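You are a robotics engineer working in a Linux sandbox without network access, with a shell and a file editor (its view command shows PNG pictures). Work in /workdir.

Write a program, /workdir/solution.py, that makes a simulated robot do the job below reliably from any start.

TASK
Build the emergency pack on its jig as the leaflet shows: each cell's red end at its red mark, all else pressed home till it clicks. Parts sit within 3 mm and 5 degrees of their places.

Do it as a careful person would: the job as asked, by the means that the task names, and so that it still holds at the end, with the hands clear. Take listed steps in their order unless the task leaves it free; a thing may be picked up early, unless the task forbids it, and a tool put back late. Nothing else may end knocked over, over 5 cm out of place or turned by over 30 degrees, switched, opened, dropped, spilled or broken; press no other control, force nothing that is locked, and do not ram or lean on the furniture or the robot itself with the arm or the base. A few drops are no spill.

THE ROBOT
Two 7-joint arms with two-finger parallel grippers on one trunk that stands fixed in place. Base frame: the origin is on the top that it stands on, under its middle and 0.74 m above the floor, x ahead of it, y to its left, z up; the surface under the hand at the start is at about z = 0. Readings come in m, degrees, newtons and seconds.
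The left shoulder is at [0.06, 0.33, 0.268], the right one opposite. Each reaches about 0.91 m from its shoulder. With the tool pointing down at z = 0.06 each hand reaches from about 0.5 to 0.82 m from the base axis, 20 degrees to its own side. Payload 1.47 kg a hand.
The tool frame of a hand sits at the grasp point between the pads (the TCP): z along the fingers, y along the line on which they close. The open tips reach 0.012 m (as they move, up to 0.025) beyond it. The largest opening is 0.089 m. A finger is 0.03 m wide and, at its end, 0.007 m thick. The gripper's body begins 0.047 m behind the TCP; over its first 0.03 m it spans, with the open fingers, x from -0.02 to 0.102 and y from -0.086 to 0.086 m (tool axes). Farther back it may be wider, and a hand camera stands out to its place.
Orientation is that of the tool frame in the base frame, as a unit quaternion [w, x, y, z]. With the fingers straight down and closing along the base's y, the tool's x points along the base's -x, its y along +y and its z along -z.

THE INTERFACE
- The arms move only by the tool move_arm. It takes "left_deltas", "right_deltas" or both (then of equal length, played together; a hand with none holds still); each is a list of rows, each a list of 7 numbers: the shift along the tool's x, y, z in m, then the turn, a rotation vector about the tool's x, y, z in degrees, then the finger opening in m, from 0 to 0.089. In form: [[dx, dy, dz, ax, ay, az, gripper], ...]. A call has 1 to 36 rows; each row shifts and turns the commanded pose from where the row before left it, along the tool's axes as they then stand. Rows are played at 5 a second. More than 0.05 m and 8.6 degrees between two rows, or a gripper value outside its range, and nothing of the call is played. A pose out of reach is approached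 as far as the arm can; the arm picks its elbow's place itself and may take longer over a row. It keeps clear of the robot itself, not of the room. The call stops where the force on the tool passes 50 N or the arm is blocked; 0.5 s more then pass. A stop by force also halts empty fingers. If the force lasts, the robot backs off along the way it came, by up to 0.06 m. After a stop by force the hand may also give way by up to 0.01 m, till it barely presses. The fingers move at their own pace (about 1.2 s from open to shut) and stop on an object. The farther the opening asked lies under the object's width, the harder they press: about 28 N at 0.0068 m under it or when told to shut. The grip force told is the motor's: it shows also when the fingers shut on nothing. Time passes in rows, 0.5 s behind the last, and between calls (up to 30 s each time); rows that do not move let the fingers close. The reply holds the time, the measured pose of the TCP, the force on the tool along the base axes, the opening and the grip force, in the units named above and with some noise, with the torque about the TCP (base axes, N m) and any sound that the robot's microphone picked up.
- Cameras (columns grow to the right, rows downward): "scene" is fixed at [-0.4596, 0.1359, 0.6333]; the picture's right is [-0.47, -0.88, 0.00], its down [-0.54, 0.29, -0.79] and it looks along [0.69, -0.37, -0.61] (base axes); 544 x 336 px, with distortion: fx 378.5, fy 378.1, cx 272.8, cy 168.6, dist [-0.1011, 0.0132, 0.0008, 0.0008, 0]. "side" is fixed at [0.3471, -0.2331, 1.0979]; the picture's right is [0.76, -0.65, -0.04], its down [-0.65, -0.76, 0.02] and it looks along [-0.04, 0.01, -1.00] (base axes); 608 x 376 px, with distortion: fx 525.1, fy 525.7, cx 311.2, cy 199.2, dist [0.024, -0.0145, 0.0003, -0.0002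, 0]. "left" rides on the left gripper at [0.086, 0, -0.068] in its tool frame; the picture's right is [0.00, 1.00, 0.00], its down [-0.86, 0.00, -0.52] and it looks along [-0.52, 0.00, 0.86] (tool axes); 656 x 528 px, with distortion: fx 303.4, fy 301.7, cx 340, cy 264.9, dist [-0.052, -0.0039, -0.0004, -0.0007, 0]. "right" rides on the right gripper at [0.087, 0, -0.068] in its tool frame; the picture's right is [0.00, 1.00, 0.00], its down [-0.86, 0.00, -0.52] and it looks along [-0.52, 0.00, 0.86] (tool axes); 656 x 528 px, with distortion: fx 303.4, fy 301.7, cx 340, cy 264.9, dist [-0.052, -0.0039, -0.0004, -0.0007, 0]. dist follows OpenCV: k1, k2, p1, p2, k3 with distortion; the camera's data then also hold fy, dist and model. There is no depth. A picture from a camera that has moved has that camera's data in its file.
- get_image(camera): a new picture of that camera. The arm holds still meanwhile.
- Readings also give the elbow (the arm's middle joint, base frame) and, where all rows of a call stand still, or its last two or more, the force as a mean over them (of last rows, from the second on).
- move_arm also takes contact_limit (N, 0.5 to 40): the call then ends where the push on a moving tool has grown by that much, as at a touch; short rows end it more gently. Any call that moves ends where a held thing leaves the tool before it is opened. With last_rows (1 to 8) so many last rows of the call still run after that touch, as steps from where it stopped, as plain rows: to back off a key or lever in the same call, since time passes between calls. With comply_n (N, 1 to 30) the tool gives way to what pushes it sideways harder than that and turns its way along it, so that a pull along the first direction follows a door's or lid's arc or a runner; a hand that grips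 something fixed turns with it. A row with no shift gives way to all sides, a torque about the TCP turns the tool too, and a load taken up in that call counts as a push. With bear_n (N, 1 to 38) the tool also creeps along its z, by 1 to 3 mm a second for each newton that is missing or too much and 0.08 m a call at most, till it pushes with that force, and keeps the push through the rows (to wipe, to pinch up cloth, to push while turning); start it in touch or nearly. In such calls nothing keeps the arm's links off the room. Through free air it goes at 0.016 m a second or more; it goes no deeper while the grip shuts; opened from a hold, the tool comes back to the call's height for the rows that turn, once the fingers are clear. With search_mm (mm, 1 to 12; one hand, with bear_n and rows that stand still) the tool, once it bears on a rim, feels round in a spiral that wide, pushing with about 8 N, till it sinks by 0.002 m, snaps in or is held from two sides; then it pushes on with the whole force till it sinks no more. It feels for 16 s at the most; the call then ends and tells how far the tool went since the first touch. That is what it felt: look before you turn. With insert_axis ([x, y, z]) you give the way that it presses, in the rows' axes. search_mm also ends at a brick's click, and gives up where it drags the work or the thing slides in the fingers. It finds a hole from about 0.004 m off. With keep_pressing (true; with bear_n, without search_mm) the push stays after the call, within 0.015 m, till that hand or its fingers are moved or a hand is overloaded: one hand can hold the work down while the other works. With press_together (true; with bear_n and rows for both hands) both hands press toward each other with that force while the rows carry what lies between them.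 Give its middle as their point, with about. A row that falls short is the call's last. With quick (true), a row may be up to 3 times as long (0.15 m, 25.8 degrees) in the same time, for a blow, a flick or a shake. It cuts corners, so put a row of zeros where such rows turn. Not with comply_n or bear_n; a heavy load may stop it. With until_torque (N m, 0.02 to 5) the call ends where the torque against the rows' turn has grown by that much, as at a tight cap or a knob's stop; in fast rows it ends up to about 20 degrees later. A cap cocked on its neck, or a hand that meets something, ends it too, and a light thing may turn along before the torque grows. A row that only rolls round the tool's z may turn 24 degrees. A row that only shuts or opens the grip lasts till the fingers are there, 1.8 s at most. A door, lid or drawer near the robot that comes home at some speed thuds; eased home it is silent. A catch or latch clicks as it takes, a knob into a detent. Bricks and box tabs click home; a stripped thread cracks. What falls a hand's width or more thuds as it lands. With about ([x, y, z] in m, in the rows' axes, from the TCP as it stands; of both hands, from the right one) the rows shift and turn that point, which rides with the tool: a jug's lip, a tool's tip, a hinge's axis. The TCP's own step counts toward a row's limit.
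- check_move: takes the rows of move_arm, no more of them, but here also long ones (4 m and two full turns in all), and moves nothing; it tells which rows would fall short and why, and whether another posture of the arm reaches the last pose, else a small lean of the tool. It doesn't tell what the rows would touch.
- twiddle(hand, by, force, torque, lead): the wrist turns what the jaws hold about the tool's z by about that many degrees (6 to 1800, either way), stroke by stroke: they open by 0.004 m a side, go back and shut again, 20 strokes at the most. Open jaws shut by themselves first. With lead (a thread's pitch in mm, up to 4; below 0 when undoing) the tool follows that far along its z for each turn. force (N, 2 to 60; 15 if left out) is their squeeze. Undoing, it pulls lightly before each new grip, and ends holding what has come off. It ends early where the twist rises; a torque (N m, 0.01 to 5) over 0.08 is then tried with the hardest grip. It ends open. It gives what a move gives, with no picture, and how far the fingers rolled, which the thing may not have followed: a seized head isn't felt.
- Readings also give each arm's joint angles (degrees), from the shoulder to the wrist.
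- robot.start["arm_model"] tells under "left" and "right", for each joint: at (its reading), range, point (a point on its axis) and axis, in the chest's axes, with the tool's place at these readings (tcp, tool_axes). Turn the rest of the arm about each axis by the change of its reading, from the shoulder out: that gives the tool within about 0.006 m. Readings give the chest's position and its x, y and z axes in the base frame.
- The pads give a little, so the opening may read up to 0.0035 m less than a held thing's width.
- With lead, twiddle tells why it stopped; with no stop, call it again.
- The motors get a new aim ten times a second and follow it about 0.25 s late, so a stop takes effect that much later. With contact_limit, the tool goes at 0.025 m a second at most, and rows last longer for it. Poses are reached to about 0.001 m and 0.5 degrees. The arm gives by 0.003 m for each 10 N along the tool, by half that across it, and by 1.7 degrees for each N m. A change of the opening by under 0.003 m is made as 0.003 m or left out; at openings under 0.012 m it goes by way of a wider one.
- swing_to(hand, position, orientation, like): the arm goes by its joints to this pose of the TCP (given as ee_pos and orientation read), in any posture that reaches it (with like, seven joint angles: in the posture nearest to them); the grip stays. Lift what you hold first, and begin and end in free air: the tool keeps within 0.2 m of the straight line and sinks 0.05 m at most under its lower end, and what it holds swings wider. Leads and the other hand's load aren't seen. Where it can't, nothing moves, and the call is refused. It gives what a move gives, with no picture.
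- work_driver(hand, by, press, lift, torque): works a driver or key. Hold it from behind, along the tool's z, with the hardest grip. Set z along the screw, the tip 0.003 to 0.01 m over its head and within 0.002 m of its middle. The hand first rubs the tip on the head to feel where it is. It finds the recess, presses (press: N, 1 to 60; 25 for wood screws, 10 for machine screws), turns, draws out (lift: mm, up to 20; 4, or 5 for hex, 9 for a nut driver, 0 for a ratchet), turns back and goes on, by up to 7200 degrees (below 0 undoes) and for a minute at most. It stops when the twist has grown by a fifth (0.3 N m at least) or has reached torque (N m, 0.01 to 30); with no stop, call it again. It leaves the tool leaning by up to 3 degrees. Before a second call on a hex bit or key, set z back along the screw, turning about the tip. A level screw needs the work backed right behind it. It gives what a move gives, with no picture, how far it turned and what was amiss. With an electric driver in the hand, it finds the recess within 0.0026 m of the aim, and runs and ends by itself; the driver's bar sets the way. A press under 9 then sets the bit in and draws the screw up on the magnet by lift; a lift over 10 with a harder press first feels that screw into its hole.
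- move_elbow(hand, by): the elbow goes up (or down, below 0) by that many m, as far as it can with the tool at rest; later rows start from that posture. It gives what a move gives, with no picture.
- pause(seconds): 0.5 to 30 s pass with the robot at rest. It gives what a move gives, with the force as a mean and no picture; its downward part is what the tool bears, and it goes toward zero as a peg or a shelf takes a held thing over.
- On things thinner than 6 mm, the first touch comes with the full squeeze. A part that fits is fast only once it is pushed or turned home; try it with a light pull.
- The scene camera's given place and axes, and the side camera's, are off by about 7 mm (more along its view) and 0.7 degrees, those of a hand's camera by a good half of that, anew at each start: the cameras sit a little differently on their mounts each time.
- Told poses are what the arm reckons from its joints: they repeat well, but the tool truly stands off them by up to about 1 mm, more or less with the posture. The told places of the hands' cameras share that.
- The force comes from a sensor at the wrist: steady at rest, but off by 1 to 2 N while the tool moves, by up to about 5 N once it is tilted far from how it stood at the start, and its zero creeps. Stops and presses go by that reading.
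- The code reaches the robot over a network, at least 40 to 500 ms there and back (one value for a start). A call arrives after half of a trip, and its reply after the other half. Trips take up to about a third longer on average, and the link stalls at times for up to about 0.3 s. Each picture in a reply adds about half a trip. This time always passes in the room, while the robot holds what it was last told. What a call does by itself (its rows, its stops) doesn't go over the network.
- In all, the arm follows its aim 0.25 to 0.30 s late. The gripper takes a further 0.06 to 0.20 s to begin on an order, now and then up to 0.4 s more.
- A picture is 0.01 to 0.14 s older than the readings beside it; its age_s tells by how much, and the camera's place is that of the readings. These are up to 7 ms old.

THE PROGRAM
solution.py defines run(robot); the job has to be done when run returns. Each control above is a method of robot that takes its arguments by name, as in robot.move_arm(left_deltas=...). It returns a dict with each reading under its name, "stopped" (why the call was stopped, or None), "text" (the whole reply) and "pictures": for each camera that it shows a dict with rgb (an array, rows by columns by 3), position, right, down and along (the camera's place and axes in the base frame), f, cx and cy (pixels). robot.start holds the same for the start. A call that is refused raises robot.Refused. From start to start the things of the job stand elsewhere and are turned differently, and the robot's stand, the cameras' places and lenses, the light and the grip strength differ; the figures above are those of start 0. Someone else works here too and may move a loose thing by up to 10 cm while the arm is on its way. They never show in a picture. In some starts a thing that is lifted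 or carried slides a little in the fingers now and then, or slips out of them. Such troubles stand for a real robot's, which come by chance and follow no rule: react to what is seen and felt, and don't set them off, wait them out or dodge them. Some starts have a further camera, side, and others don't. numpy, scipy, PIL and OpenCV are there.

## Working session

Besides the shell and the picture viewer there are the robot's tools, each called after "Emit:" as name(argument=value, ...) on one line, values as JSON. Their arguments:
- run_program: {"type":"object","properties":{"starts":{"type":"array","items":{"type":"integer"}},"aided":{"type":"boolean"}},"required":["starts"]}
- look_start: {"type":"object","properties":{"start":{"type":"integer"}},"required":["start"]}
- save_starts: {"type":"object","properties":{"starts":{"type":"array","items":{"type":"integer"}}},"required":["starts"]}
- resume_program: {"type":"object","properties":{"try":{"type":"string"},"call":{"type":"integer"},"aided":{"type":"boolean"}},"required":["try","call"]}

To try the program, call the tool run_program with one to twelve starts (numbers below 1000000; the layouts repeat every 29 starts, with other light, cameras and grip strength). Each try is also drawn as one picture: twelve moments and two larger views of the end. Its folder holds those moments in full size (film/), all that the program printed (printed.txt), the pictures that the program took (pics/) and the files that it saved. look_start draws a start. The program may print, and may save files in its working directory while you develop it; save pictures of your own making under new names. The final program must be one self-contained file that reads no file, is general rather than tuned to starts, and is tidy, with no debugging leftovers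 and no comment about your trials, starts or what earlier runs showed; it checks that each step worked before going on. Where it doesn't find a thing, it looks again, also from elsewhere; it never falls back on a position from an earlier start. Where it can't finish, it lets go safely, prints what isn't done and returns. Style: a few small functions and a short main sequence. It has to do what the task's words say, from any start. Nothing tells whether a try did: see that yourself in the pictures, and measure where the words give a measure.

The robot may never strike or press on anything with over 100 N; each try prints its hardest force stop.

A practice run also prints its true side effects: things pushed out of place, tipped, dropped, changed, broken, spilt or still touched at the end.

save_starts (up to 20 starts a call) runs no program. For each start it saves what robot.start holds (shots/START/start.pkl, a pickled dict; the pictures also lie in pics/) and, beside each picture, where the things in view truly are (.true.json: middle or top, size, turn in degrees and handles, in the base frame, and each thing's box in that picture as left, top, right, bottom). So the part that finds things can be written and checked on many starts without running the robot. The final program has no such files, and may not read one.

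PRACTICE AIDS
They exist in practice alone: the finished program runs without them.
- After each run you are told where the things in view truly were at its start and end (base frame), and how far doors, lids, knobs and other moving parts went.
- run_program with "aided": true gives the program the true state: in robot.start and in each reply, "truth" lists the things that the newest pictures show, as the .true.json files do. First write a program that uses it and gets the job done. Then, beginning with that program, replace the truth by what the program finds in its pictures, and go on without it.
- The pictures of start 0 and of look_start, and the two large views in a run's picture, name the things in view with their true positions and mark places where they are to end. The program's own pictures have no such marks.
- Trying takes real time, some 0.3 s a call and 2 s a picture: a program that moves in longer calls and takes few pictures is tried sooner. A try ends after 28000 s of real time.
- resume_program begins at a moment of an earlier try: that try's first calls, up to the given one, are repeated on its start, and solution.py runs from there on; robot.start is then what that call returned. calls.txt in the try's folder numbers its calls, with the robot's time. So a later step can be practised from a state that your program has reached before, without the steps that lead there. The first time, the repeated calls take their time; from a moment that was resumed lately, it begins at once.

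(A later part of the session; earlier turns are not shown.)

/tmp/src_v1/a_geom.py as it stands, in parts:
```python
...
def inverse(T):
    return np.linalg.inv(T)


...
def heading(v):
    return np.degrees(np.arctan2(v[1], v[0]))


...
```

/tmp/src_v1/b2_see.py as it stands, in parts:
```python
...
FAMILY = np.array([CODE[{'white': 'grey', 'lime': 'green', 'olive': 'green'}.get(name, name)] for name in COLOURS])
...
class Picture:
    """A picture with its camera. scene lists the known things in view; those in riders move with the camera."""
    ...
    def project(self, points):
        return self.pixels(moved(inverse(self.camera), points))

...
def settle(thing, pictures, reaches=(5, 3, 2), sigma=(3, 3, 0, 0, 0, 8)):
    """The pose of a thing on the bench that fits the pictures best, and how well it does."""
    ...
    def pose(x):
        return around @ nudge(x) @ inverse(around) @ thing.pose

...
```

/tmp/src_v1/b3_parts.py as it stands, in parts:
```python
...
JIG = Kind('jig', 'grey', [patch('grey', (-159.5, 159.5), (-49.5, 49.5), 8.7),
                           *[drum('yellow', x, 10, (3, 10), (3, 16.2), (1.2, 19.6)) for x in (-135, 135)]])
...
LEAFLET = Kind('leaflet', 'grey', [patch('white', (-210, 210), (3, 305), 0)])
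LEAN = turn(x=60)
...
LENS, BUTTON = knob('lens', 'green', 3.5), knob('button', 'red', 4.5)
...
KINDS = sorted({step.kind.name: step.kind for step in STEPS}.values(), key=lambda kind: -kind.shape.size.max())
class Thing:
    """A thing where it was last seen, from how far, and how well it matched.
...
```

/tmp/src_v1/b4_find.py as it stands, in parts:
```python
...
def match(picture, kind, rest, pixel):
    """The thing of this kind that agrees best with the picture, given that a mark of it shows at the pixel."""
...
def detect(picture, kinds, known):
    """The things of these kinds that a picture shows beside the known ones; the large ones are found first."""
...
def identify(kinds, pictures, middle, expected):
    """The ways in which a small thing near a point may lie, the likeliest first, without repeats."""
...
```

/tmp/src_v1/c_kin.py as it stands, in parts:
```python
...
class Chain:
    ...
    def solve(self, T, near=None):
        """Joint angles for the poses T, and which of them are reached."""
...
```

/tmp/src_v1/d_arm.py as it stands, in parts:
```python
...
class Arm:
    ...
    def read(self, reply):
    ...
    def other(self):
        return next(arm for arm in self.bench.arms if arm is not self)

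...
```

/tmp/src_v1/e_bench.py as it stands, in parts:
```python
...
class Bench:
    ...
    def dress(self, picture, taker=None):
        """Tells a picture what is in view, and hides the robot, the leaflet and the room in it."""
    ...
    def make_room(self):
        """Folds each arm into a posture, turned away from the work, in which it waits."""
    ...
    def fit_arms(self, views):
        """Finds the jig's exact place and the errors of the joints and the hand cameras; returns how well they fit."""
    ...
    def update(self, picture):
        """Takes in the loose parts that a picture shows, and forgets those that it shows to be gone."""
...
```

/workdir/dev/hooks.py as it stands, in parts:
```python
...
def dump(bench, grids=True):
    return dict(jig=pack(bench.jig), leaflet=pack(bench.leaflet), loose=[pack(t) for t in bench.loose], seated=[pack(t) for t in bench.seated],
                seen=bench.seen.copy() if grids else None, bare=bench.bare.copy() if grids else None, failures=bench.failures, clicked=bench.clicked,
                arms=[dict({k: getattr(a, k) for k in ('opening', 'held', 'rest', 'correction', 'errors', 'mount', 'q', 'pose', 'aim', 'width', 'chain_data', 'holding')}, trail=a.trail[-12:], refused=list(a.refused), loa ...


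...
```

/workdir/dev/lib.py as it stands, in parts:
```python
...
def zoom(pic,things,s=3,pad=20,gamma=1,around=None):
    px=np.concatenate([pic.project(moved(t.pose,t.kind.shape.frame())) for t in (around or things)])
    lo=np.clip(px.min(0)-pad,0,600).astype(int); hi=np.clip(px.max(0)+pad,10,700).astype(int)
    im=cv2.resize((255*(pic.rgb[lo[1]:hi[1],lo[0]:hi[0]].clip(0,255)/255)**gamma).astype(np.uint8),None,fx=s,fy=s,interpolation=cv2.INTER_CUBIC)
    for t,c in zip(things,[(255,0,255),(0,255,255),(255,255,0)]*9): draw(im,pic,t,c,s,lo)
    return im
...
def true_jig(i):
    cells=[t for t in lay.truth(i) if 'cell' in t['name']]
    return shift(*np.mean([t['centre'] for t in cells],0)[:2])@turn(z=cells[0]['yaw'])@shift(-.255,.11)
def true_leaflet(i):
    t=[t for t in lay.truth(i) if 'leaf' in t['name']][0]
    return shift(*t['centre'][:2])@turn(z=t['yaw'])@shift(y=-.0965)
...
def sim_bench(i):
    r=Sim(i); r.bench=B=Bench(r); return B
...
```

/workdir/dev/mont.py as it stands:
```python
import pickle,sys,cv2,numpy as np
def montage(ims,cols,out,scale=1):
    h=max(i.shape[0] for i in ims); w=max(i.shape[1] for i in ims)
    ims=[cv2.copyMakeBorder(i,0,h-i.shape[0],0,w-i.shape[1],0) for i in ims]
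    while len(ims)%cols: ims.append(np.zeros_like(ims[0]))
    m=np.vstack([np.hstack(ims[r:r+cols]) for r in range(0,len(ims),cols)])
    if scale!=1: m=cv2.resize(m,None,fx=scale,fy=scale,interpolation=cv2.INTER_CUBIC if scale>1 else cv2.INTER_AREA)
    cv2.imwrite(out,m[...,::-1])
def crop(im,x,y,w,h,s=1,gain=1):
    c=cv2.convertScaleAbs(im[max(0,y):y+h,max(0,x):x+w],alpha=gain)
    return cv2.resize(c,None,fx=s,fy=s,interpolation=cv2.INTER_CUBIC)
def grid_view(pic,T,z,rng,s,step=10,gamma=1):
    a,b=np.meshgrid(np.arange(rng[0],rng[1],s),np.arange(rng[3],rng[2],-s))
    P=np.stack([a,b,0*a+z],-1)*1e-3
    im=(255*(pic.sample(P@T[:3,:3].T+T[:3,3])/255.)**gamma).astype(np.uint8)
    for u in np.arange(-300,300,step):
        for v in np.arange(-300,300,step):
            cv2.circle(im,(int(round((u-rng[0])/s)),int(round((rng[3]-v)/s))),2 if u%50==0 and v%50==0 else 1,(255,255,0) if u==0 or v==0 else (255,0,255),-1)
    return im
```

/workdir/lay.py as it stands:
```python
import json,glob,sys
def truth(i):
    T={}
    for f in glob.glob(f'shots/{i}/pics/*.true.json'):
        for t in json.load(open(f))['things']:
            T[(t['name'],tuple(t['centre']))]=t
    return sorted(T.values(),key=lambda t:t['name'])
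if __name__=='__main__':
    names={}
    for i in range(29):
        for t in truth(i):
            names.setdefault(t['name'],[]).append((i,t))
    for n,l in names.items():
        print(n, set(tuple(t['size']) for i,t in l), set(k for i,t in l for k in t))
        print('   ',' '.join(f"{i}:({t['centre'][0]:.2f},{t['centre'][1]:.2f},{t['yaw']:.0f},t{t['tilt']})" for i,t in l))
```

```bash
cd /workdir && cat dev/hooks.py; cat dev/build.py; cat dev/nolog.py
```

```text
# ---------------------------------------------------------------- dev hooks
import pickle, time, base64, zlib, traceback
np.set_printoptions(suppress=True, linewidth=200)
DEV = dict(calls=0, pics=[], states={}, truth=None, t=0., resume=None, stop=99)
ALL = {k.name: k for k in (*KINDS, JIG, LEAFLET)}


LOG = open('log.txt', 'w', buffering=1)


def log(*a):
    print(f"[{DEV['calls']}]", *[np.round(v, 2) if isinstance(v, (float, np.ndarray, np.floating)) else v for v in a], file=LOG)


def pack(t):
    return t and (t.kind.name, t.pose.copy(), t.distance, t.score, t.sure, t.stray, t.lead)


def unpack(p):
    if p is None:
        return None
    t = Thing(ALL[p[0]], *p[1:4]); t.sure = p[4]; t.stray = len(p) > 5 and p[5]; t.lead = p[6] if len(p) > 6 else .2
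    return t


def dump(bench, grids=True):
    return dict(jig=pack(bench.jig), leaflet=pack(bench.leaflet), loose=[pack(t) for t in bench.loose], seated=[pack(t) for t in bench.seated],
                seen=bench.seen.copy() if grids else None, bare=bench.bare.copy() if grids else None, failures=bench.failures, clicked=bench.clicked,
                arms=[dict({k: getattr(a, k) for k in ('opening', 'held', 'rest', 'correction', 'errors', 'mount', 'q', 'pose', 'aim', 'width', 'chain_data', 'holding')}, trail=a.trail[-12:], refused=list(a.refused), load=pack(a.load)) for a in bench.arms])


def restore(robot, s):
    bench = object.__new__(globals().get('_Bench', Bench))
    bench.robot, bench.arms = robot, []
    for name, d in zip(('left', 'right'), s['arms']):
        a = Arm.__new__(Arm); a.__dict__.update(d); a.robot, a.name, a.bench, a.load = robot, name, bench, unpack(d['load'])
        a.aim = d.get('aim', a.pose); a.errors = d.get('errors', np.zeros(7)); a.trail = list(d.get('trail', [])); a.refused = list(d.get('refused', [])); a.holding = d.get('holding', a.width); a.squeeze = 28; a.stops = 0; a.chain = Chain(*a.chain_data); bench.arms.append(a)
    bench.stand = stand_blocks([arm.chain.foot for arm in bench.arms])
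    bench.grid = np.stack(np.meshgrid(*[np.arange(SQUARE / 2 - half, half, SQUARE) for half in BENCH], [0]), -1)[:, :, 0]
    bench.jig, bench.leaflet, bench.failures, bench.seen, bench.bare = unpack(s['jig']), unpack(s['leaflet']), s['failures'], s['seen'], s['bare']
    bench.last_seen, bench.odd = {}, np.zeros(bench.grid.shape[:2], bool)
    bench.misses, bench.clicked = 0, s.get('clicked', False)
    bench.loose, bench.seated = [unpack(p) for p in s['loose']], [unpack(p) for p in s['seated']]
    return bench


def log_picture(arm, picture):
    DEV['pics'].append(dict(dump(arm.bench, False), call=DEV['calls'], arm=arm.name))


def log_swing(arm, q, reply):
    if reply['stopped'] or abs(arm.q - q).max() > .3:
        log('SWING', arm.name, np.degrees(arm.q - q), reply["stopped"])


def notes(reply):
    skip = ('time_s', 'left_', 'right_', 'chest', 'truth', 'left joints', 'right joints', 'stops so far')
    return ' | '.join(l for l in reply['text'].split('\n') if l.strip() and not l.startswith(skip)).replace('the force on the tool changed by as much as was asked; the commanded pose now lies on the row\'s line, as far along as the tool got', 'touch')[:420]


def log_move(arm, rows, options, reply):
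    extra = notes(reply)
    log('   ', arm.name[0], len(rows), np.sum(rows, 0)[:3] * 1e3, {k: v for k, v in options.items() if k not in ('insert_axis', 'comply_n')} or '', 'z', arm.pose[2, 3] * 1e3, 'e', ((inverse(arm.aim) @ arm.pose)[:3, 3] * 1e3).round(1),
        'F', arm.force, 'w', arm.width * 1e3, reply[arm.name + '_grasp_force'], extra)


def log_things(bench):
    log('things', ' '.join(f"{t.kind.name[:4]}({t.middle[0]*1e3:.0f},{t.middle[1]*1e3:.0f},{t.score:.2f})" for t in bench.loose if not getattr(t, 'told', 0)))
    for t in bench.loose:
        t.told = 1


def log_guesses(guesses):
    log('guess', ' '.join(f"{t.kind.name[:4]}:{t.score:.2f}/{t.pose[2,2]:.0f}/{heading(t.pose[:,2]):.0f}" for t in guesses[:4]))


def log_truth(bench, thing):
    truth = DEV['truth']
    truth = truth.get('things') if isinstance(truth, dict) else truth
    if truth:
        t = min(truth, key=lambda t: np.linalg.norm(np.subtract(t['centre'], thing.middle)))
        log('truth', t['name'], (np.subtract(t['centre'], thing.middle)) * 1e3, 'yaw', t['yaw'], heading(thing.pose[:, 0]), 'tilt', t.get('tilt'))


def log_located(thing, seat):
    log('located', *([thing.kind.name, thing.middle * 1e3, 'from seat', (inverse(seat) @ thing.pose)[:3, 3] * 1e3, rotation_vector(inverse(seat) @ thing.pose), thing.score, thing.sure] if thing else [None]))
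    if thing:
        log_truth(None, thing)


def log_plan(bench, thing, plan):
    log('plan', thing.kind.name, plan.purpose, plan.arm.name, plan.cost, 'at', thing.middle * 1e3, 'pitch', np.degrees(np.arcsin((plan.pose @ plan.grasp)[2, 0])), '' if plan.goal is None else plan.goal[:3, 3] * 1e3)


def log_failure(bench, trouble):
    DEV['fails'] = DEV.get('fails', 0) + 1
    DEV['states'][DEV['calls']] = dump(bench)
    log('FAILURE', DEV['fails'], trouble)
    if DEV['fails'] >= DEV.get('maxfail', 99):
        raise SystemExit


def log_state(bench):
    DEV['states'][DEV['calls']] = dump(bench)
    log('STATE', len(bench.seated), STEPS[len(bench.seated)][0].name, 't', DEV['t'], 'cpu', time.process_time())
    if len(bench.seated) >= DEV['stop']:
        raise SystemExit


class Counted:
    def __init__(self, robot):
        self.robot = robot

    def __getattr__(self, name):
        f = getattr(self.robot, name)
        if name in ('start', 'Refused'):
            return f

        def call(**k):
            reply = f(**k)
            DEV['calls'] += 1
            DEV['t'] = reply.get('time_s', DEV['t'])
            DEV['truth'] = reply.get('truth') or DEV['truth']
            return reply
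        return call


_run, _prepare, _arm_init = run, prepare, Arm.__init__


def _init(self, robot, name, bench):
    self.chain_data = robot.start['arm_model'][name], np.array(robot.start['chest position'])
    _arm_init(self, robot, name, bench)


Arm.__init__ = _init


_Bench = Bench


def prepare(bench):
    if not DEV['resume']:
        _prepare(bench)


def Bench(robot):
    if DEV['resume']:
        DEV['calls'], s = pickle.loads(zlib.decompress(base64.b64decode(DEV['resume'])))
        DEV['start'] = s
        return restore(robot, s)
    return _Bench(robot)


def run(robot):
    try:
        _run(Counted(robot))
    except SystemExit:
        pass
    except Exception:
        print(traceback.format_exc()); log(traceback.format_exc())
    log('END t', DEV['t'], 'cpu', time.process_time()); print('calls', DEV['calls'], 't', DEV['t'], 'cpu', round(time.process_time()))
    pickle.dump(DEV, open('dev.pkl', 'wb'))


_sits_well = sits_well


def sits_well(bench, picture, thing, parent):
    ok = _sits_well(bench, picture, thing, parent)
    log_truth(bench, thing)
    if thing.kind.name in DEV.get('top', []):
        DEV['top'].remove(thing.kind.name)
        return False
    return ok


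_line_up = line_up


def line_up(bench, arm, step):
    n = len(bench.seated)
    mode = DEV.get('drop', '').ljust(15, '-')[n]
    if mode != '-' and n not in DEV.setdefault('dropped', []):
        DEV['dropped'].append(n)
        rng = np.random.default_rng(n + int(abs(bench.jig.pose[0, 3]) * 1e4))
        tool = bench.seat(step) @ inverse(arm.held)
        top = max(t.corners[:, 2].max() for t in (bench.jig, *bench.seated))
        height = top + .012 - bench.seat(step)[2, 3]
        hover(arm, tool, height)
        if mode == 'a':
            arm.line(raised(tool, rng.uniform(step.kind.entry + .002, height)), .004)
        else:
            d = bench.jig.pose[:3, :3] @ (rng.uniform(-.04, .04), rng.uniform(-.035, .035), 0)
            arm.line(spun(raised(tool, height + rng.uniform(0, .012)), tool[:3, 3], d[0], d[1], rng.uniform(-25, 25)))
        load, arm.load = arm.load, None
        arm.grip(min(OPEN, arm.width + .02))
        log('DROP', mode, step.kind.name)
        load.pose, load.stray = arm.pose @ arm.held, True
        load.pose[2, 3] = .01
        bench.loose.append(load)
        raise Trouble('dropped for practice')
    return _line_up(bench, arm, step)
"""build.py [final] [resume=RUN:CALL] [stop=N] [extra=file]"""
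import sys,glob,pickle,zlib,base64,re
opts=dict((a.split('=')+[''])[:2] for a in sys.argv[1:])
s=''.join(open(f).read() for f in sorted(glob.glob('/workdir/src/*.py'))).rstrip()+'\n'
if 'final' in opts:
    s=''.join(l for l in s.splitlines(True) if not l.rstrip().endswith('#dev'))
else:
    if 'extra' in opts: s+='\n\n'+open(opts['extra']).read()
    s+=open('/workdir/dev/hooks.py').read()
    if 'resume' in opts:
        r,c=opts['resume'].split(':'); D=pickle.load(open(glob.glob(f'/workdir/runs/{r}*/dev.pkl')[0],'rb'))
        c=int(c)
        if c not in D['states']:
            g=D['states'][max(k for k in D['states'] if k<=c)] if any(k<=c for k in D['states']) else D['start']
            D['states'][c]=dict([p for p in D['pics'] if p['call']==c][0],seen=g['seen'],bare=g['bare'])
        s+=f"\nDEV['resume'] = {base64.b64encode(zlib.compress(pickle.dumps((int(c),D['states'][int(c)]))))!r}\n"
    if 'maxfail' in opts: s+=f"DEV['maxfail'] = {opts['maxfail']}\n"
    if 'top' in opts: s+=f"DEV['top'] = {opts['top'].split(',')}\n"
    if 'drop' in opts: s+=f"DEV['drop'] = {opts['drop']!r}\n"
    if 'stop' in opts: s+=f"DEV['stop'] = {opts['stop']}\n"
compile(s,'solution.py','exec')
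open('/workdir/solution.py','w').write(s); print(len(s.splitlines()),'lines')
def log(*a): print(*[np.round(v,2) if isinstance(v,(float,np.ndarray)) else v for v in a])
def log_picture(*a): pass
def log_swing(*a): pass
def log_move(*a): pass
def log_things(*a): pass
def log_guesses(*a): pass
def log_truth(*a): pass
def log_state(*a): pass
def log_failure(*a): pass
def log_plan(*a): pass
def log_located(*a): pass
```

```bash
cd /workdir && cat dev/idtest.py; cat src/d_arm.py | head -150; cat runs/059_start227/pics/743_right.json; ls runs/059_start227/pics | head -20
```

```text
from lib import *
import re
for r,st in [a.split(':') for a in sys.argv[1:]]:
    R=Run(r,st); L=open(R.dir+'/log.txt',errors='ignore').read()
    for m in re.finditer(r'\[(\d+)\] things ([^\n]*)\n\[\1\] guess ([^\n]*)',L):
        c=int(m[1]); B,arm,pic=R.get(c)
        name=m[3][:4]; k0=next(k for k in KINDS if k.name[:4]==name)
        kinds=[k for k in B.wanted if k.small and FAMILY[k.mark]==FAMILY[k0.mark]]
        th=detect(pic,B.wanted,[B.jig,*B.seated]); th=[t for t in th if t.kind in kinds]
        if not th: continue
        t=min(th,key=lambda t:t.distance); t0=time.time()
        g=identify(kinds,[pic],t.middle,t)
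        new=' '.join(f'{x.kind.name[:4]}:{x.score:.2f}/{x.pose[2,2]:.0f}' for x in g[:2])
        print(r,st,c,'|',' '.join(m[3].split()[:2]),'|',new,f'{time.time()-t0:.1f}s')
# ---------------------------------------------------------------- the arms

OPEN = .089
SLACK = .012  # how much wider than a part the fingers are opened
GROWTH = np.reshape([.03, .04, .015], (3, 1, 1))  # the clearance gained per radian from a swing's ends, by group


class Arm:
    """One arm with its gripper and camera. While it holds a thing, held is that thing's pose in the tool frame.

    The camera sits off its mount by correction, and the joints stand off their readings by errors.
    """

    def __init__(self, robot, name, bench):
        self.robot, self.name, self.bench = robot, name, bench
        self.chain = Chain(robot.start['arm_model'][name], np.array(robot.start['chest position']))
        self.opening, self.rest, self.correction, self.errors = OPEN, None, np.eye(4), np.zeros(7)
        self.load = self.held = self.holding = None
        self.trail, self.refused, self.stops = [], [], 0
        self.read(robot.start)
        self.aim = self.pose
        self.mount = inverse(self.pose) @ Picture(robot.start['pictures'][name]).camera

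    def true(self, pose, q):
        """Where the tool truly is when it is told to be at a pose, in a posture."""
        true, told = self.chain.forward([q + self.errors, q])[0]
        return true @ inverse(told) @ pose

    def read(self, reply):
        w, x, y, z = reply[self.name + '_orientation']
        told, self.q = shift(*reply[self.name + '_ee_pos']), np.radians(reply[self.name + '_joint angles'])
        told[:3, :3] = Rotation.from_quat([x, y, z, w]).as_matrix()
        self.pose = self.true(told, self.q)
        self.width, self.squeeze = reply[self.name + '_opening'], reply[self.name + '_grasp_force']
        self.force = np.array(reply[self.name + '_ft_force'])  #dev
        self.bench.clicked |= any(sound in str(reply.get('heard')) for sound in ('snap', 'click'))
        return reply

    def check_load(self):
        if self.load and (self.width < self.holding[0] - 4 * MM or self.squeeze < .2 * self.holding[1]):
            thing, self.load = self.load, None
            thing.pose, thing.stray = self.pose @ self.held, True
            thing.pose[2, 3] = .01
            self.bench.loose.append(thing)
            raise Trouble(f'the {thing.kind.name} slipped out of the fingers')

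    def above(self, tool):
        return self.pose[2, 3] - tool[2, 3]

    @property
    def other(self):
        return next(arm for arm in self.bench.arms if arm is not self)

    @property
    def parked(self):
        return abs(self.q - self.rest).max() < .3

    @property
    def carried(self):
        """Points round the held thing, in the tool frame."""
        return moved(self.held, self.load.kind.shape.frame(count=7)) if self.load else np.zeros((0, 3))

    def picture(self):
        picture = Picture(self.robot.get_image(camera=self.name)['pictures'][self.name])
        self.pose = self.true(picture.camera @ inverse(self.mount), self.q)
        picture.camera = self.pose @ self.mount @ self.correction
        self.bench.dress(picture, self)
        log_picture(self, picture)  #dev
        return picture

    def balls(self, q, opening, points=np.zeros((0, 3))):
        """The hand, with further points in its frame, and the links as balls in the base frame, for each posture."""
        T, places, axes = self.chain.forward(q)
        hand = np.r_[hand_balls(opening), np.c_[points, np.zeros(len(points))]]
        centres = hand[:, :3] @ T[:, :3, :3].transpose(0, 2, 1) + T[:, None, :3, 3]
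        hand = np.concatenate([centres, np.broadcast_to(hand[:, 3:], centres.shape[:2] + (1,))], 2)
        return hand, arm_balls(places, axes)

    def blocks(self, q):
        """The arm in a posture as obstacles."""
        balls = np.concatenate(self.balls(q, self.opening), 1)[0]
        return [block(shift(*ball[:3]), (0, 0, 0), ball[3] + .022) for ball in balls if ball[3] > .014]

    def obstacles(self):
        """What a moving arm has to keep clear of, in groups."""
        things = [thing.block() for thing in self.bench.things]
        return [CLUTTER], things, self.bench.fixed + self.other.blocks(self.other.q)

    def rooms(self, q, groups, opening, points=np.zeros((0, 3))):
        """The clearance of postures from each group of obstacles and from the upper arm; the links need less."""
        hand, links = self.balls(q, opening, points)
        own = (np.linalg.norm(hand[:, :, None, :3] - links[:, None, :5, :3], axis=3) - hand[:, :, 3:] - .05).min((1, 2))
        return np.min([(own, clearance(hand, each), 2.5 * clearance(links[:, 4:], each, .016)) for each in groups], 1)

    def room(self, q, blocks, opening):
        return self.rooms(q, [blocks], opening)[0]

    def costs(self, poses, opening, things, lift=0., margin=0.):
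        """Postures this high over tool poses, and how awkward each pose is: infinitely, if it cannot be taken.

        After failures the costs are shuffled a little, so that the next attempt goes another way.
        """
        low, ok = self.chain.solve(poses)
        q, cost = low.copy(), np.full(len(low), np.inf)
        if lift and ok.any():
            q[ok], ok[ok.copy()] = self.chain.solve([self.bench.over(T, lift) for T in np.asarray(poses)[ok]], low[ok])
        if ok.any():
            blocks = self.bench.fixed + self.other.blocks(self.other.rest)
            fixed = np.min([self.room(each[ok], blocks, opening) for each in ([low, q] if lift else [q])], 0)
            pieces = [piece for thing in things for piece in thing.pieces()]
            near = np.min([self.room(low[ok], pieces, width) for width in (opening, max(0, opening - SLACK))], 0)
            tight = 1.5 * np.maximum(0, 1 - fixed / .04) ** 2 + 2.5 * np.maximum(0, 1 - near / .005) ** 2
            free = (fixed > .006) & (np.minimum(near, self.room(low[ok], [TOP], opening)) > margin)
            cost[ok] = np.where(free, self.chain.strain(low[ok]) + tight, np.inf)
        for posture in self.refused:
            cost += 5 * (abs(q - posture)[:, :6].max(1) < .2)
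        luck = np.random.default_rng(self.bench.failures).random(len(q)) * min(self.bench.failures, 3) / 2
        return q, cost + luck + .3 * self.parked

    def folded(self, ends):
        """Postures between two ends with the hand raised and pointing down, ever more at random."""
        random = np.random.default_rng(self.bench.failures)
        fold = np.radians([-15, 125 - 150 * (self.carried[:, 2].max(initial=.04) - .04)])  # higher with a hanging load
        for spread in np.linspace(0, 1, 100):
            q = ends[0] + (ends[1] - ends[0]) * random.choice([0, 1, random.random()], 7)
            shoulder, elbow = fold + spread * random.uniform(-.6, .6, 2)
            yield np.array([np.clip(q[0] + q[2] + spread * random.uniform(-.9, .9), -3, 3), shoulder, 0, elbow, 0,
                            np.pi - elbow - shoulder, q[6]])

    def waypoints(self, ends):
        """Postures for a swing to go by: drawn back from either end, then folded. A load is kept low if it can be."""
        tools, distances = self.chain.forward(ends)[0], (.02, .05, .08, .12) if self.load else (.05, .12, .25)
        for far, (q, T) in itertools.product(distances, zip(ends, tools)):
            outward = np.r_[T[:2, 3] - self.chain.foot, .1]
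            ways = np.array([(0, 0, 1), -T[:3, 2], outward / np.linalg.norm(outward)])
            yield from itertools.compress(*self.chain.solve([shift(*way * far) @ T for way in ways], q))
        folded = np.array(list(self.folded(ends)))
        if self.load:
            lowered = self.chain.forward(folded[::3])[0]
            lowered[:, 2, 3] = tools[:, 2, 3].max() + .03
            yield from itertools.compress(*self.chain.solve(lowered, folded[::3]))
        yield from folded

    def route(self, goal):
        """Postures that lead to the goal posture through free air, if need be back the way the arm came; or None."""
        return self.search(goal, []) or self.trail and self.search(goal, self.trail[:-13:-1]) or None

    def search(self, goal, back):
        """Grows paths from the goal and from here, given the postures of a way back, until two of them meet."""
        ends, groups, points = np.array([self.q, goal]), self.obstacles(), self.carried
{"position": [0.7014, -0.3355, 0.0725], "right": [-0.9848, 0.1735, -0.0002], "down": [0.0965, 0.5485, 0.8305], "along": [0.1443, 0.8179, -0.557], "f": 303.4, "cx": 340.0, "cy": 264.9, "fy": 301.7, "dist": [-0.052, -0.0039, -0.0004, -0.0007, 0], "model": "radial", "age_s": 0.126}000_left.json
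000_left.png
000_right.json
000_right.png
000_scene.json
000_scene.png
000_side.json
000_side.png
005_left.json
005_left.png
007_left.json
007_left.png
010_left.json
010_left.png
012_left.json
012_left.png
015_left.json
015_left.png
022_right.json
022_right.png
```

Emit:
save_starts(starts=[217,218,219,220,221,222,223,224,225,226,227,228])

```text
shots/217: start.pkl, pics/000_scene.true.json, pics/000_right.true.json, pics/000_left.true.json, pics/000_side.true.json
shots/218: start.pkl, pics/000_scene.true.json, pics/000_right.true.json, pics/000_left.true.json, pics/000_side.true.json
shots/219: start.pkl, pics/000_scene.true.json, pics/000_right.true.json, pics/000_left.true.json, pics/000_side.true.json
shots/220: start.pkl, pics/000_scene.true.json, pics/000_right.true.json, pics/000_left.true.json, pics/000_side.true.json
shots/221: start.pkl, pics/000_scene.true.json, pics/000_right.true.json, pics/000_left.true.json, pics/000_side.true.json
shots/222: start.pkl, pics/000_scene.true.json, pics/000_right.true.json, pics/000_left.true.json, pics/000_side.true.json
shots/223: start.pkl, pics/000_scene.true.json, pics/000_right.true.json, pics/000_left.true.json, pics/000_side.true.json
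shots/224: start.pkl, pics/000_scene.true.json, pics/000_right.true.json, pics/000_left.true.json, pics/000_side.true.json
shots/225: start.pkl, pics/000_scene.true.json, pics/000_right.true.json, pics/000_left.true.json, pics/000_side.true.json
shots/226: start.pkl, pics/000_scene.true.json, pics/000_right.true.json, pics/000_left.true.json, pics/000_side.true.json
shots/227: start.pkl, pics/000_scene.true.json, pics/000_right.true.json, pics/000_left.true.json, pics/000_side.true.json
shots/228: start.pkl, pics/000_scene.true.json, pics/000_right.true.json, pics/000_left.true.json, pics/000_side.true.json
```

```bash
cd /workdir && cat > dev/offline.py <<'E'
from lib import *
def load(run,name,B):
    f=f'/workdir/runs/{run}/pics/{name}'; d=json.load(open(f+'.json')); d['rgb']=cv2.imread(f+'.png')[...,::-1].copy(); p=Picture(d)
    a=B.arms[name.endswith('right')]; a.pose=p.camera@inverse(a.mount); a.q=a.chain.solve(a.pose)[0][0]; a.other.q=a.other.rest
    p.camera=a.pose@a.mount@a.correction; p.raw=d['rgb']; B.dress(p,a); return p,a
def offline(run):
    st=int(run.split('start')[1]); B=sim_bench(st); B.jig=Thing(JIG,true_jig(st)); B.leaflet=Thing(LEAFLET,true_leaflet(st)@LEAN); B.make_room()
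    names=sorted((os.path.basename(f)[:-4] for f in glob.glob(f'/workdir/runs/{run}/pics/*.png')),key=lambda n:int(n.split('_')[0])); names=[n for n in names if not n.startswith('000')]
    views=[]
    for n in names[:10]:
        p,a=load(run,n,B); views.append((p,a,a.pose,a.q))
    B.jig.pose=settle(B.jig,[v[0] for v in views],(40,30,20),(20,20,0,0,0,4))[0]; B.fit_arms(views)
    return B,names
E
./r <<'E'
from offline import *
run='059_start227'
B,names=offline(run); ims=[]
for grp in [(743,747,751),(776,781,784),(805,809,812),(836,840,843)]:
    ps=[load(run,f'{n}_right',B)[0] for n in grp]
    t=min(detect(ps[0],[LENS],[B.jig]),key=lambda t:t.distance)
    for k in (1,2,3):
        g=identify([LENS],ps[:k],t.middle,t)
        print(grp[:k],' '.join(f'{x.score:.2f}/{x.pose[2,2]:.0f}/{heading(x.pose[:,2]):.0f}' for x in g))
    for p in ps: ims.append(cv2.resize(zoom(p,[],5,15,around=[g[0]]),(330,330))); ims.append(cv2.resize(zoom(p,g[:1],5,15),(330,330)))
montage(ims,6,'/workdir/view/a.png')
E
```

```text
calibrated [ 0.47 -0.89  0.    0.    0.   -0.19] [ 1.2  -0.35  5.36  0.05 -0.03  0.28  0.01 -0.02  0.    0.03 -0.01 -0.04 -0.  ] [-3.25  4.25 -2.82 -0.11  0.51  0.04 -0.01 -0.   -0.02  0.    0.05  0.01 -0.  ] 0.85
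(743,) 1.60/0/-88 1.58/1/0 1.58/0/92 1.57/-1/-98 1.49/0/177 1.45/0/4
(743, 747) 1.40/1/0 1.29/0/121 1.25/-1/-67 1.21/0/-168 1.21/0/91 1.21/0/-88 1.18/0/3 1.04/0/33
(743, 747, 751) 1.25/-1/-39 1.21/0/-106 1.19/0/69 1.15/0/-13 1.15/0/168 1.13/1/0
(776,) 1.82/0/63 1.81/0/-117 1.66/1/0 1.53/0/-39 1.40/0/163 1.32/-1/-17
(776, 781) 1.44/0/63 1.35/0/-115 1.33/1/0 1.24/-1/-18 1.21/0/-39 1.14/0/148
(776, 781, 784) 1.25/1/0 1.24/0/62 1.21/0/-39 1.16/0/-118 1.11/-1/-18 1.07/0/151
(805,) 1.75/1/0 1.69/0/60 1.63/0/-119 1.57/-1/135 1.54/0/-24 1.50/0/160
(805, 809) 1.26/0/55 1.17/-1/146 1.17/0/-125 1.16/1/0 1.15/0/-24 1.08/0/157
(805, 809, 812) 1.17/0/-131 1.15/-1/115 1.12/1/0 1.07/0/53 1.06/0/141 1.01/0/-41
(836,) 1.96/0/112 1.92/0/-68 1.79/1/0 1.55/0/-144 1.53/0/35 1.47/-1/154
(836, 840) 1.48/0/112 1.48/1/0 1.40/0/-67 1.24/0/-158 1.22/0/20 1.11/-1/127
(836, 840, 843) 1.43/0/114 1.42/1/0 1.41/0/-66 1.33/0/-162 1.32/0/6 0.91/-1/121
```

View /workdir/view/a.png

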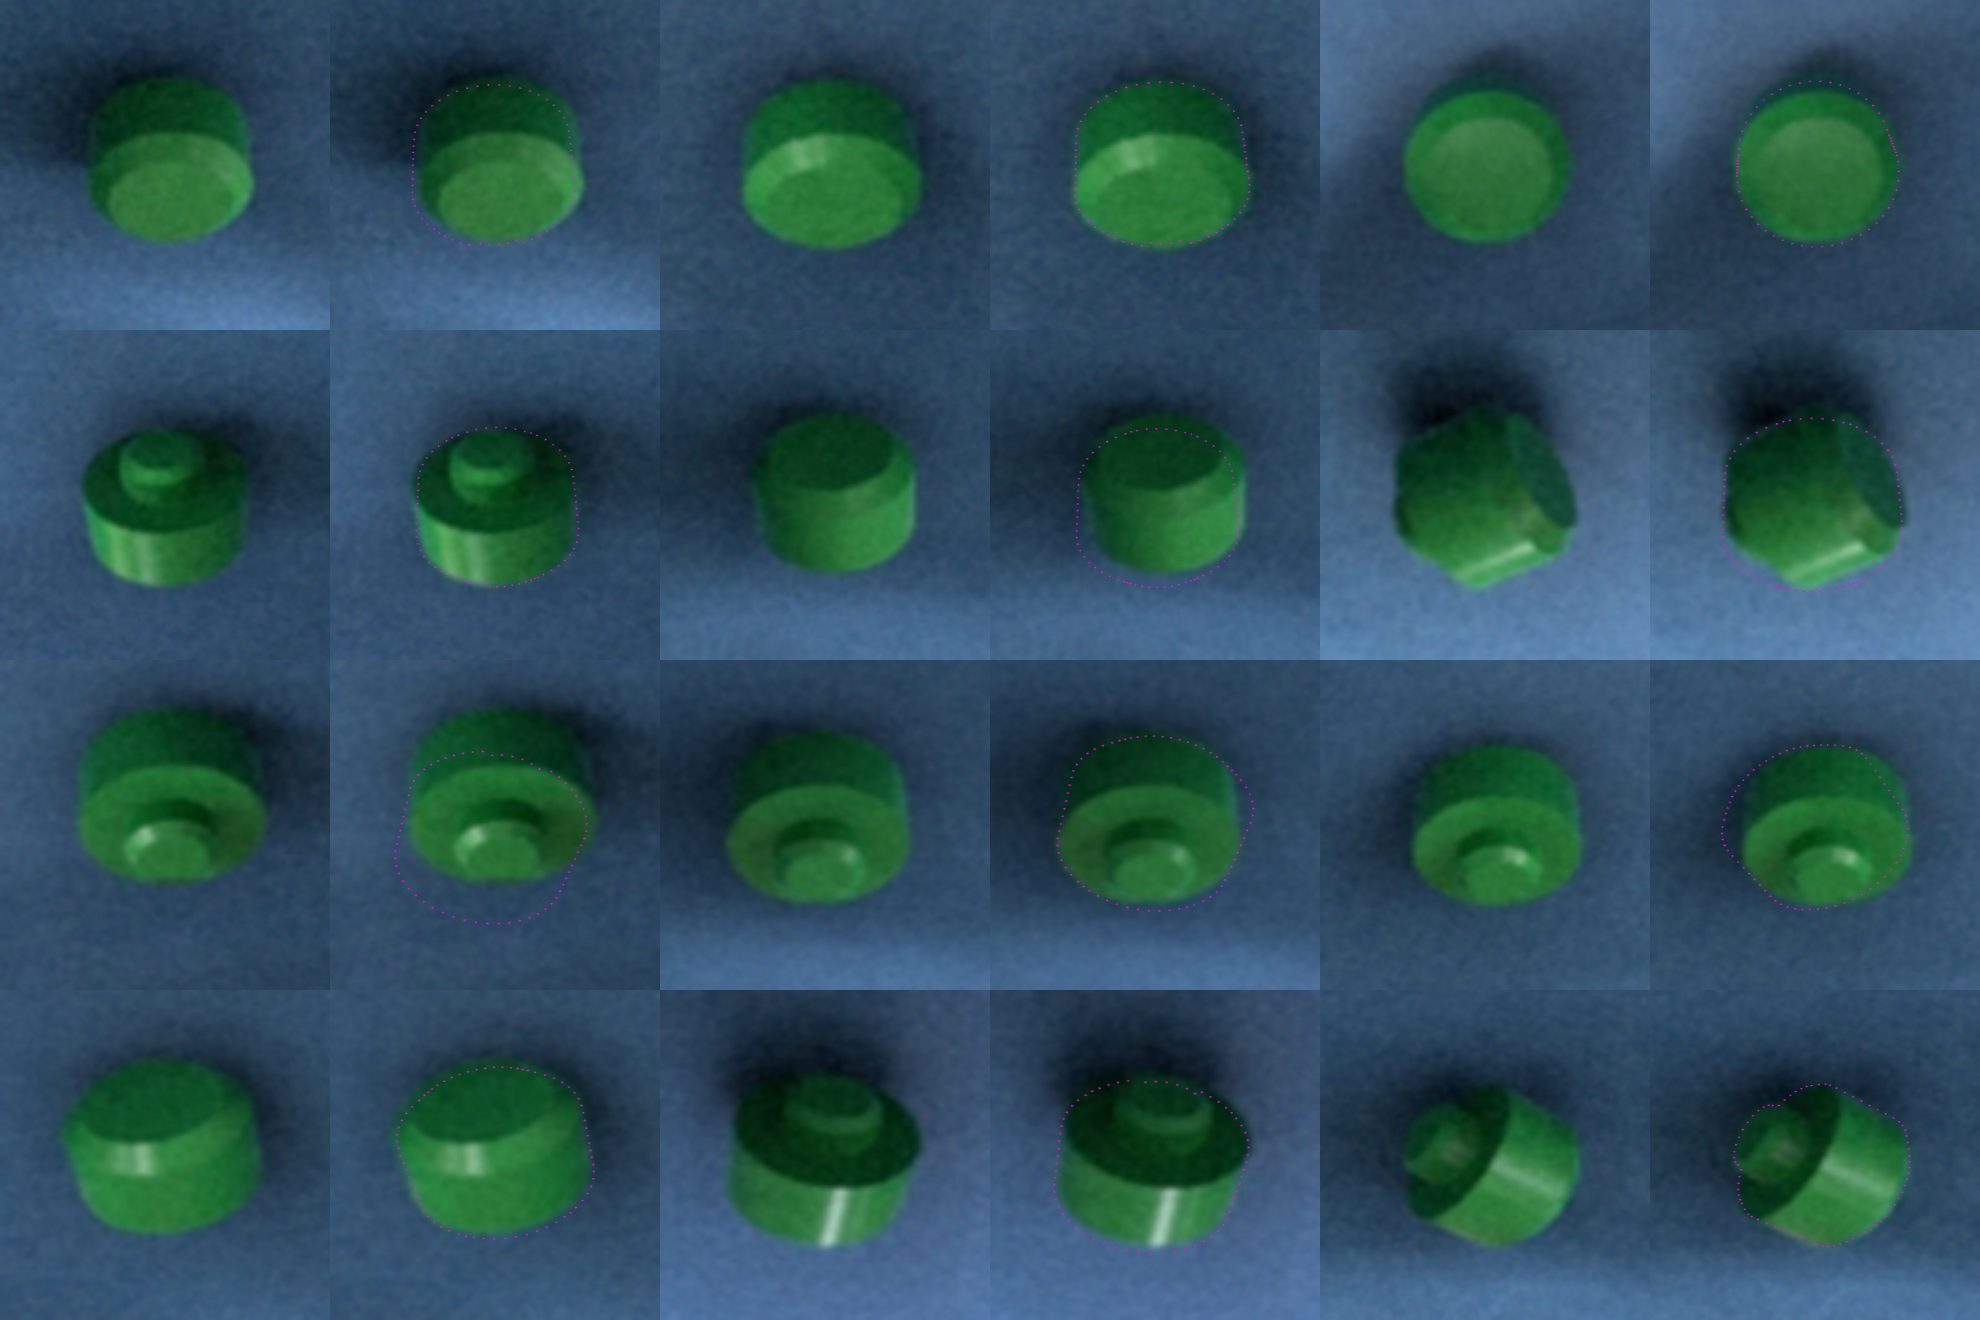

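```bash
cd /workdir && cat > dev/knobdata.py <<'E'
from offline import *
import re
def crop(p):
    p.scene=[]; p.riders={}; p.__dict__.pop('raw',None); return p
def packp(p): return dict(rgb=p.rgb.astype(np.float16),camera=p.camera,focal=p.focal,centre=p.centre,lens=p.lens,classes=p.classes,scene=[(t.kind.name,t.pose) for t in p.scene])
out=[]
for d in sorted(glob.glob('/workdir/runs/*/dev.pkl')):
    run=d.split('/')[-2]; r,st=run.split('_start')
    try:
        R=Run(r,st); L=open(R.dir+'/log.txt',errors='ignore').read()
    except Exception as e: continue
    grp=None; groups=[]; prev=''
    for l in L.split('\n'):
        m=re.match(r'\[(\d+)\] guess (.*)',l)
        if m:
            if prev.startswith(f'[{m[1]}] things'): grp=[]; groups.append(grp)
            if grp is not None: grp.append((int(m[1]),m[2]))
        prev=l
    for grp in groups:
        try:
            got=[R.get(c) for c,_ in grp]; B=got[0][0]; ps=[g[2] for g in got]
            k0=next(k for k in KINDS if k.name[:4]==grp[-1][1][:4])
            kinds=[k for k in B.wanted if k.small and FAMILY[k.mark]==FAMILY[k0.mark]]
            th=[t for t in detect(ps[0],kinds,[B.jig,*B.seated]) if np.linalg.norm(ps[0].project(t.middle)-(350,195))<90]
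            if not th: continue
            t=min(th,key=lambda t:np.linalg.norm(ps[0].project(t.middle)-(350,195)))
            pickle.dump(dict(run=run,calls=[c for c,_ in grp],said=grp[-1][1],kinds=[k.name for k in kinds],middle=t.middle,pics=[packp(p) for p in ps]),open(f'/tmp/knob/{k0.name[:4]}_{run}_{grp[0][0]}.pkl','wb'))
        except Exception as e: print(run,grp[0][0],repr(e)[:80])
E
mkdir -p /tmp/knob; df -h /tmp | tail -1; cd dev && timeout 560 python3 knobdata.py 2>&1 | tail -20; ls /tmp/knob | cut -c1-4 | sort | uniq -c; du -sh /tmp/knob
```

```text
/dev/vda        252G  8.3G   73G  11% /
     84 butt
    299 cord
    151 fuse
    168 gree
     98 lens
    152 oran
     74 rela
3.3G	/tmp/knob
```

```bash
cd /workdir && cat > dev/knobdata2.py <<'E'
from offline import *
import lib
lib.log=lambda *a:None
def packp(p): return dict(rgb=p.rgb.astype(np.float16),camera=p.camera,focal=p.focal,centre=p.centre,lens=p.lens,classes=p.classes,scene=[(t.kind.name,t.pose) for t in p.scene])
for run in sys.argv[1:]:
    B,names=offline(run); groups=[]
    for n in names[60:130]:
        d=json.load(open(f'/workdir/runs/{run}/pics/{n}.json'))
        if d['position'][2]>.14: continue
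        p,a=load(run,n,B)
        th=[t for t in detect(p,[LENS,BUTTON],[B.jig]) if np.linalg.norm(p.project(t.middle)-(350,195))<50 and t.distance<.15]
        if th:
            t=th[0]
            if groups and np.linalg.norm(groups[-1][0].middle-t.middle)<.006 and names.index(n)==groups[-1][3][-1]+1: groups[-1][1].append(p); groups[-1][2].append(n); groups[-1][3].append(names.index(n))
            else: groups.append((t,[p],[n],[names.index(n)]))
    for t,ps,ns,_ in groups:
        print(run,t.kind.name,ns)
        pickle.dump(dict(run=run,calls=ns,said='?',kinds=[t.kind.name],middle=t.middle,pics=[packp(p) for p in ps]),open(f'/tmp/knob/{t.kind.name[:4]}_{run}_{ns[0]}.pkl','wb'))
E
cd dev; (python3 knobdata2.py 058_start2{17,18,19,20,21,22} > /tmp/a.txt 2>&1 &  python3 knobdata2.py 059_start22{3,4,5,6,7,8} >/tmp/b.txt 2>&1; wait); cat /tmp/a.txt /tmp/b.txt
```

```text
numpy/_core/fromnumeric.py:3860: RuntimeWarning: Mean of empty slice.
  return _methods._mean(a, axis=axis, dtype=dtype,
numpy/_core/_methods.py:144: RuntimeWarning: invalid value encountered in scalar divide
  ret = ret.dtype.type(ret / rcount)
Traceback (most recent call last):
  File "/workdir/dev/knobdata2.py", line 6, in <module>
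    B,names=offline(run); groups=[]
            ~~~~~~~^^^^^
  File "/workdir/dev/offline.py", line 7, in offline
    st=int(run.split('start')[1]); B=sim_bench(st); B.jig=Thing(JIG,true_jig(st)); B.leaflet=Thing(LEAFLET,true_leaflet(st)@LEAN); B.make_room()
                                                                    ~~~~~~~~^^^^
  File "/workdir/dev/lib.py", line 22, in true_jig
    return shift(*np.mean([t['centre'] for t in cells],0)[:2])@turn(z=cells[0]['yaw'])@shift(-.255,.11)
                  ~~~~~~~~~~~~~~~~~~~~~~~~~~~~~~~~~~~~~~~^^^^
IndexError: invalid index to scalar variable.
numpy/_core/fromnumeric.py:3860: RuntimeWarning: Mean of empty slice.
  return _methods._mean(a, axis=axis, dtype=dtype,
numpy/_core/_methods.py:144: RuntimeWarning: invalid value encountered in scalar divide
  ret = ret.dtype.type(ret / rcount)
Traceback (most recent call last):
  File "/workdir/dev/knobdata2.py", line 6, in <module>
    B,names=offline(run); groups=[]
            ~~~~~~~^^^^^
  File "/workdir/dev/offline.py", line 7, in offline
    st=int(run.split('start')[1]); B=sim_bench(st); B.jig=Thing(JIG,true_jig(st)); B.leaflet=Thing(LEAFLET,true_leaflet(st)@LEAN); B.make_room()
                                                                    ~~~~~~~~^^^^
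  File "/workdir/dev/lib.py", line 22, in true_jig
    return shift(*np.mean([t['centre'] for t in cells],0)[:2])@turn(z=cells[0]['yaw'])@shift(-.255,.11)
                  ~~~~~~~~~~~~~~~~~~~~~~~~~~~~~~~~~~~~~~~^^^^
IndexError: invalid index to scalar variable.
```

```bash
cd /workdir && sed -i 's/B.jig=Thing(JIG,true_jig(st)); B.leaflet=Thing(LEAFLET,true_leaflet(st)@LEAN); B.make_room()/B.find_jig(); B.make_room()/' dev/offline.py
cd dev; (python3 knobdata2.py 058_start2{17,18,19,20,21,22} > /tmp/a.txt 2>&1 &  python3 knobdata2.py 059_start22{3,4,5,6,7,8} >/tmp/b.txt 2>&1; wait); cat /tmp/a.txt /tmp/b.txt | grep -v "^leaflet\|^calib"
```

```text
058_start217 button ['624_left']
058_start217 lens ['738_left', '742_left']
058_start217 button ['773_left', '778_left', '781_left']
058_start218 button ['567_left']
058_start218 lens ['648_right']
058_start218 button ['674_right', '679_right', '683_right']
058_start219 button ['552_left']
058_start219 lens ['659_left']
058_start219 lens ['686_left']
058_start219 button ['712_left', '718_right']
058_start220 button ['567_right']
058_start220 button ['594_right']
058_start220 lens ['707_right', '710_right']
058_start220 button ['740_right']
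058_start221 button ['627_right']
058_start221 lens ['736_right', '741_right']
058_start221 button ['775_right']
058_start222 button ['758_left']
058_start222 lens ['869_left']
058_start222 button ['896_right']
059_start223 button ['475_right']
059_start223 button ['492_right']
059_start223 button ['511_right']
059_start223 button ['537_right']
059_start223 lens ['648_right', '651_right']
059_start223 button ['677_right', '681_right']
059_start224 lens ['658_right', '662_left']
059_start224 button ['704_left']
059_start225 button ['569_left']
059_start225 lens ['663_right']
059_start225 button ['694_right', '699_right']
059_start226 button ['541_left']
059_start226 lens ['682_right', '688_left', '691_left']
059_start226 button ['725_left']
059_start226 button ['747_right']
059_start227 button ['558_right']
059_start227 button ['649_right']
059_start227 lens ['743_right', '747_right', '751_right']
059_start227 lens ['776_right', '781_right', '784_right']
059_start227 lens ['805_right', '809_right', '812_right']
059_start227 lens ['836_right', '840_right', '843_right']
059_start228 button ['560_left']
059_start228 lens ['645_left', '650_left']
059_start228 button ['679_left', '682_left', '687_left']
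```

```bash
cd /tmp/knob; for n in 624_left 567_left 552_left 567_right 594_right 627_right 758_left 475_right 492_right 511_right 537_right 569_left 541_left 558_right 649_right 560_left; do rm -f butt_05[89]*_$n.pkl; done
cd /workdir && cat > dev/knoblib.py <<'E'
from lib import *
ALLK={k.name:k for k in (*KINDS,JIG,LEAFLET)}
def item(f):
    d=pickle.load(open(f,'rb')); ps=[]
    for q in d['pics']:
        p=Picture.__new__(Picture); p.__dict__.update(q); p.rgb=p.rgb.astype(np.float32); p.riders={}; p.scene=[Thing(ALLK[n],T) for n,T in q['scene']]; ps.append(p)
    d['pics']=ps; d['kinds']=[ALLK[n] for n in d['kinds']]; return d
def cropim(p,mid,r=38,s=120):
    x,y=p.project(mid); im=cv2.getRectSubPix(p.rgb,(2*r,2*r),(float(x),float(y)))
    return cv2.resize((255*(im.clip(0,255)/255)**.75).astype(np.uint8),(s,s),interpolation=cv2.INTER_CUBIC)
KN=sorted(glob.glob('/tmp/knob/lens*')+glob.glob('/tmp/knob/butt*'))
E
./r <<'E'
from knoblib import *
ims=[]
for i,f in enumerate(KN):
    d=item(f); im=cropim(d['pics'][0],d['middle']); cv2.putText(im,f"{i} x{len(d['pics'])} "+(d['said'].split()[0].split('/')+['?'])[1],(2,12),0,.42,(255,255,0),1); ims.append(im)
print(len(ims)); montage(ims,18,'/workdir/view/a.png')
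E
```

```text
210
```

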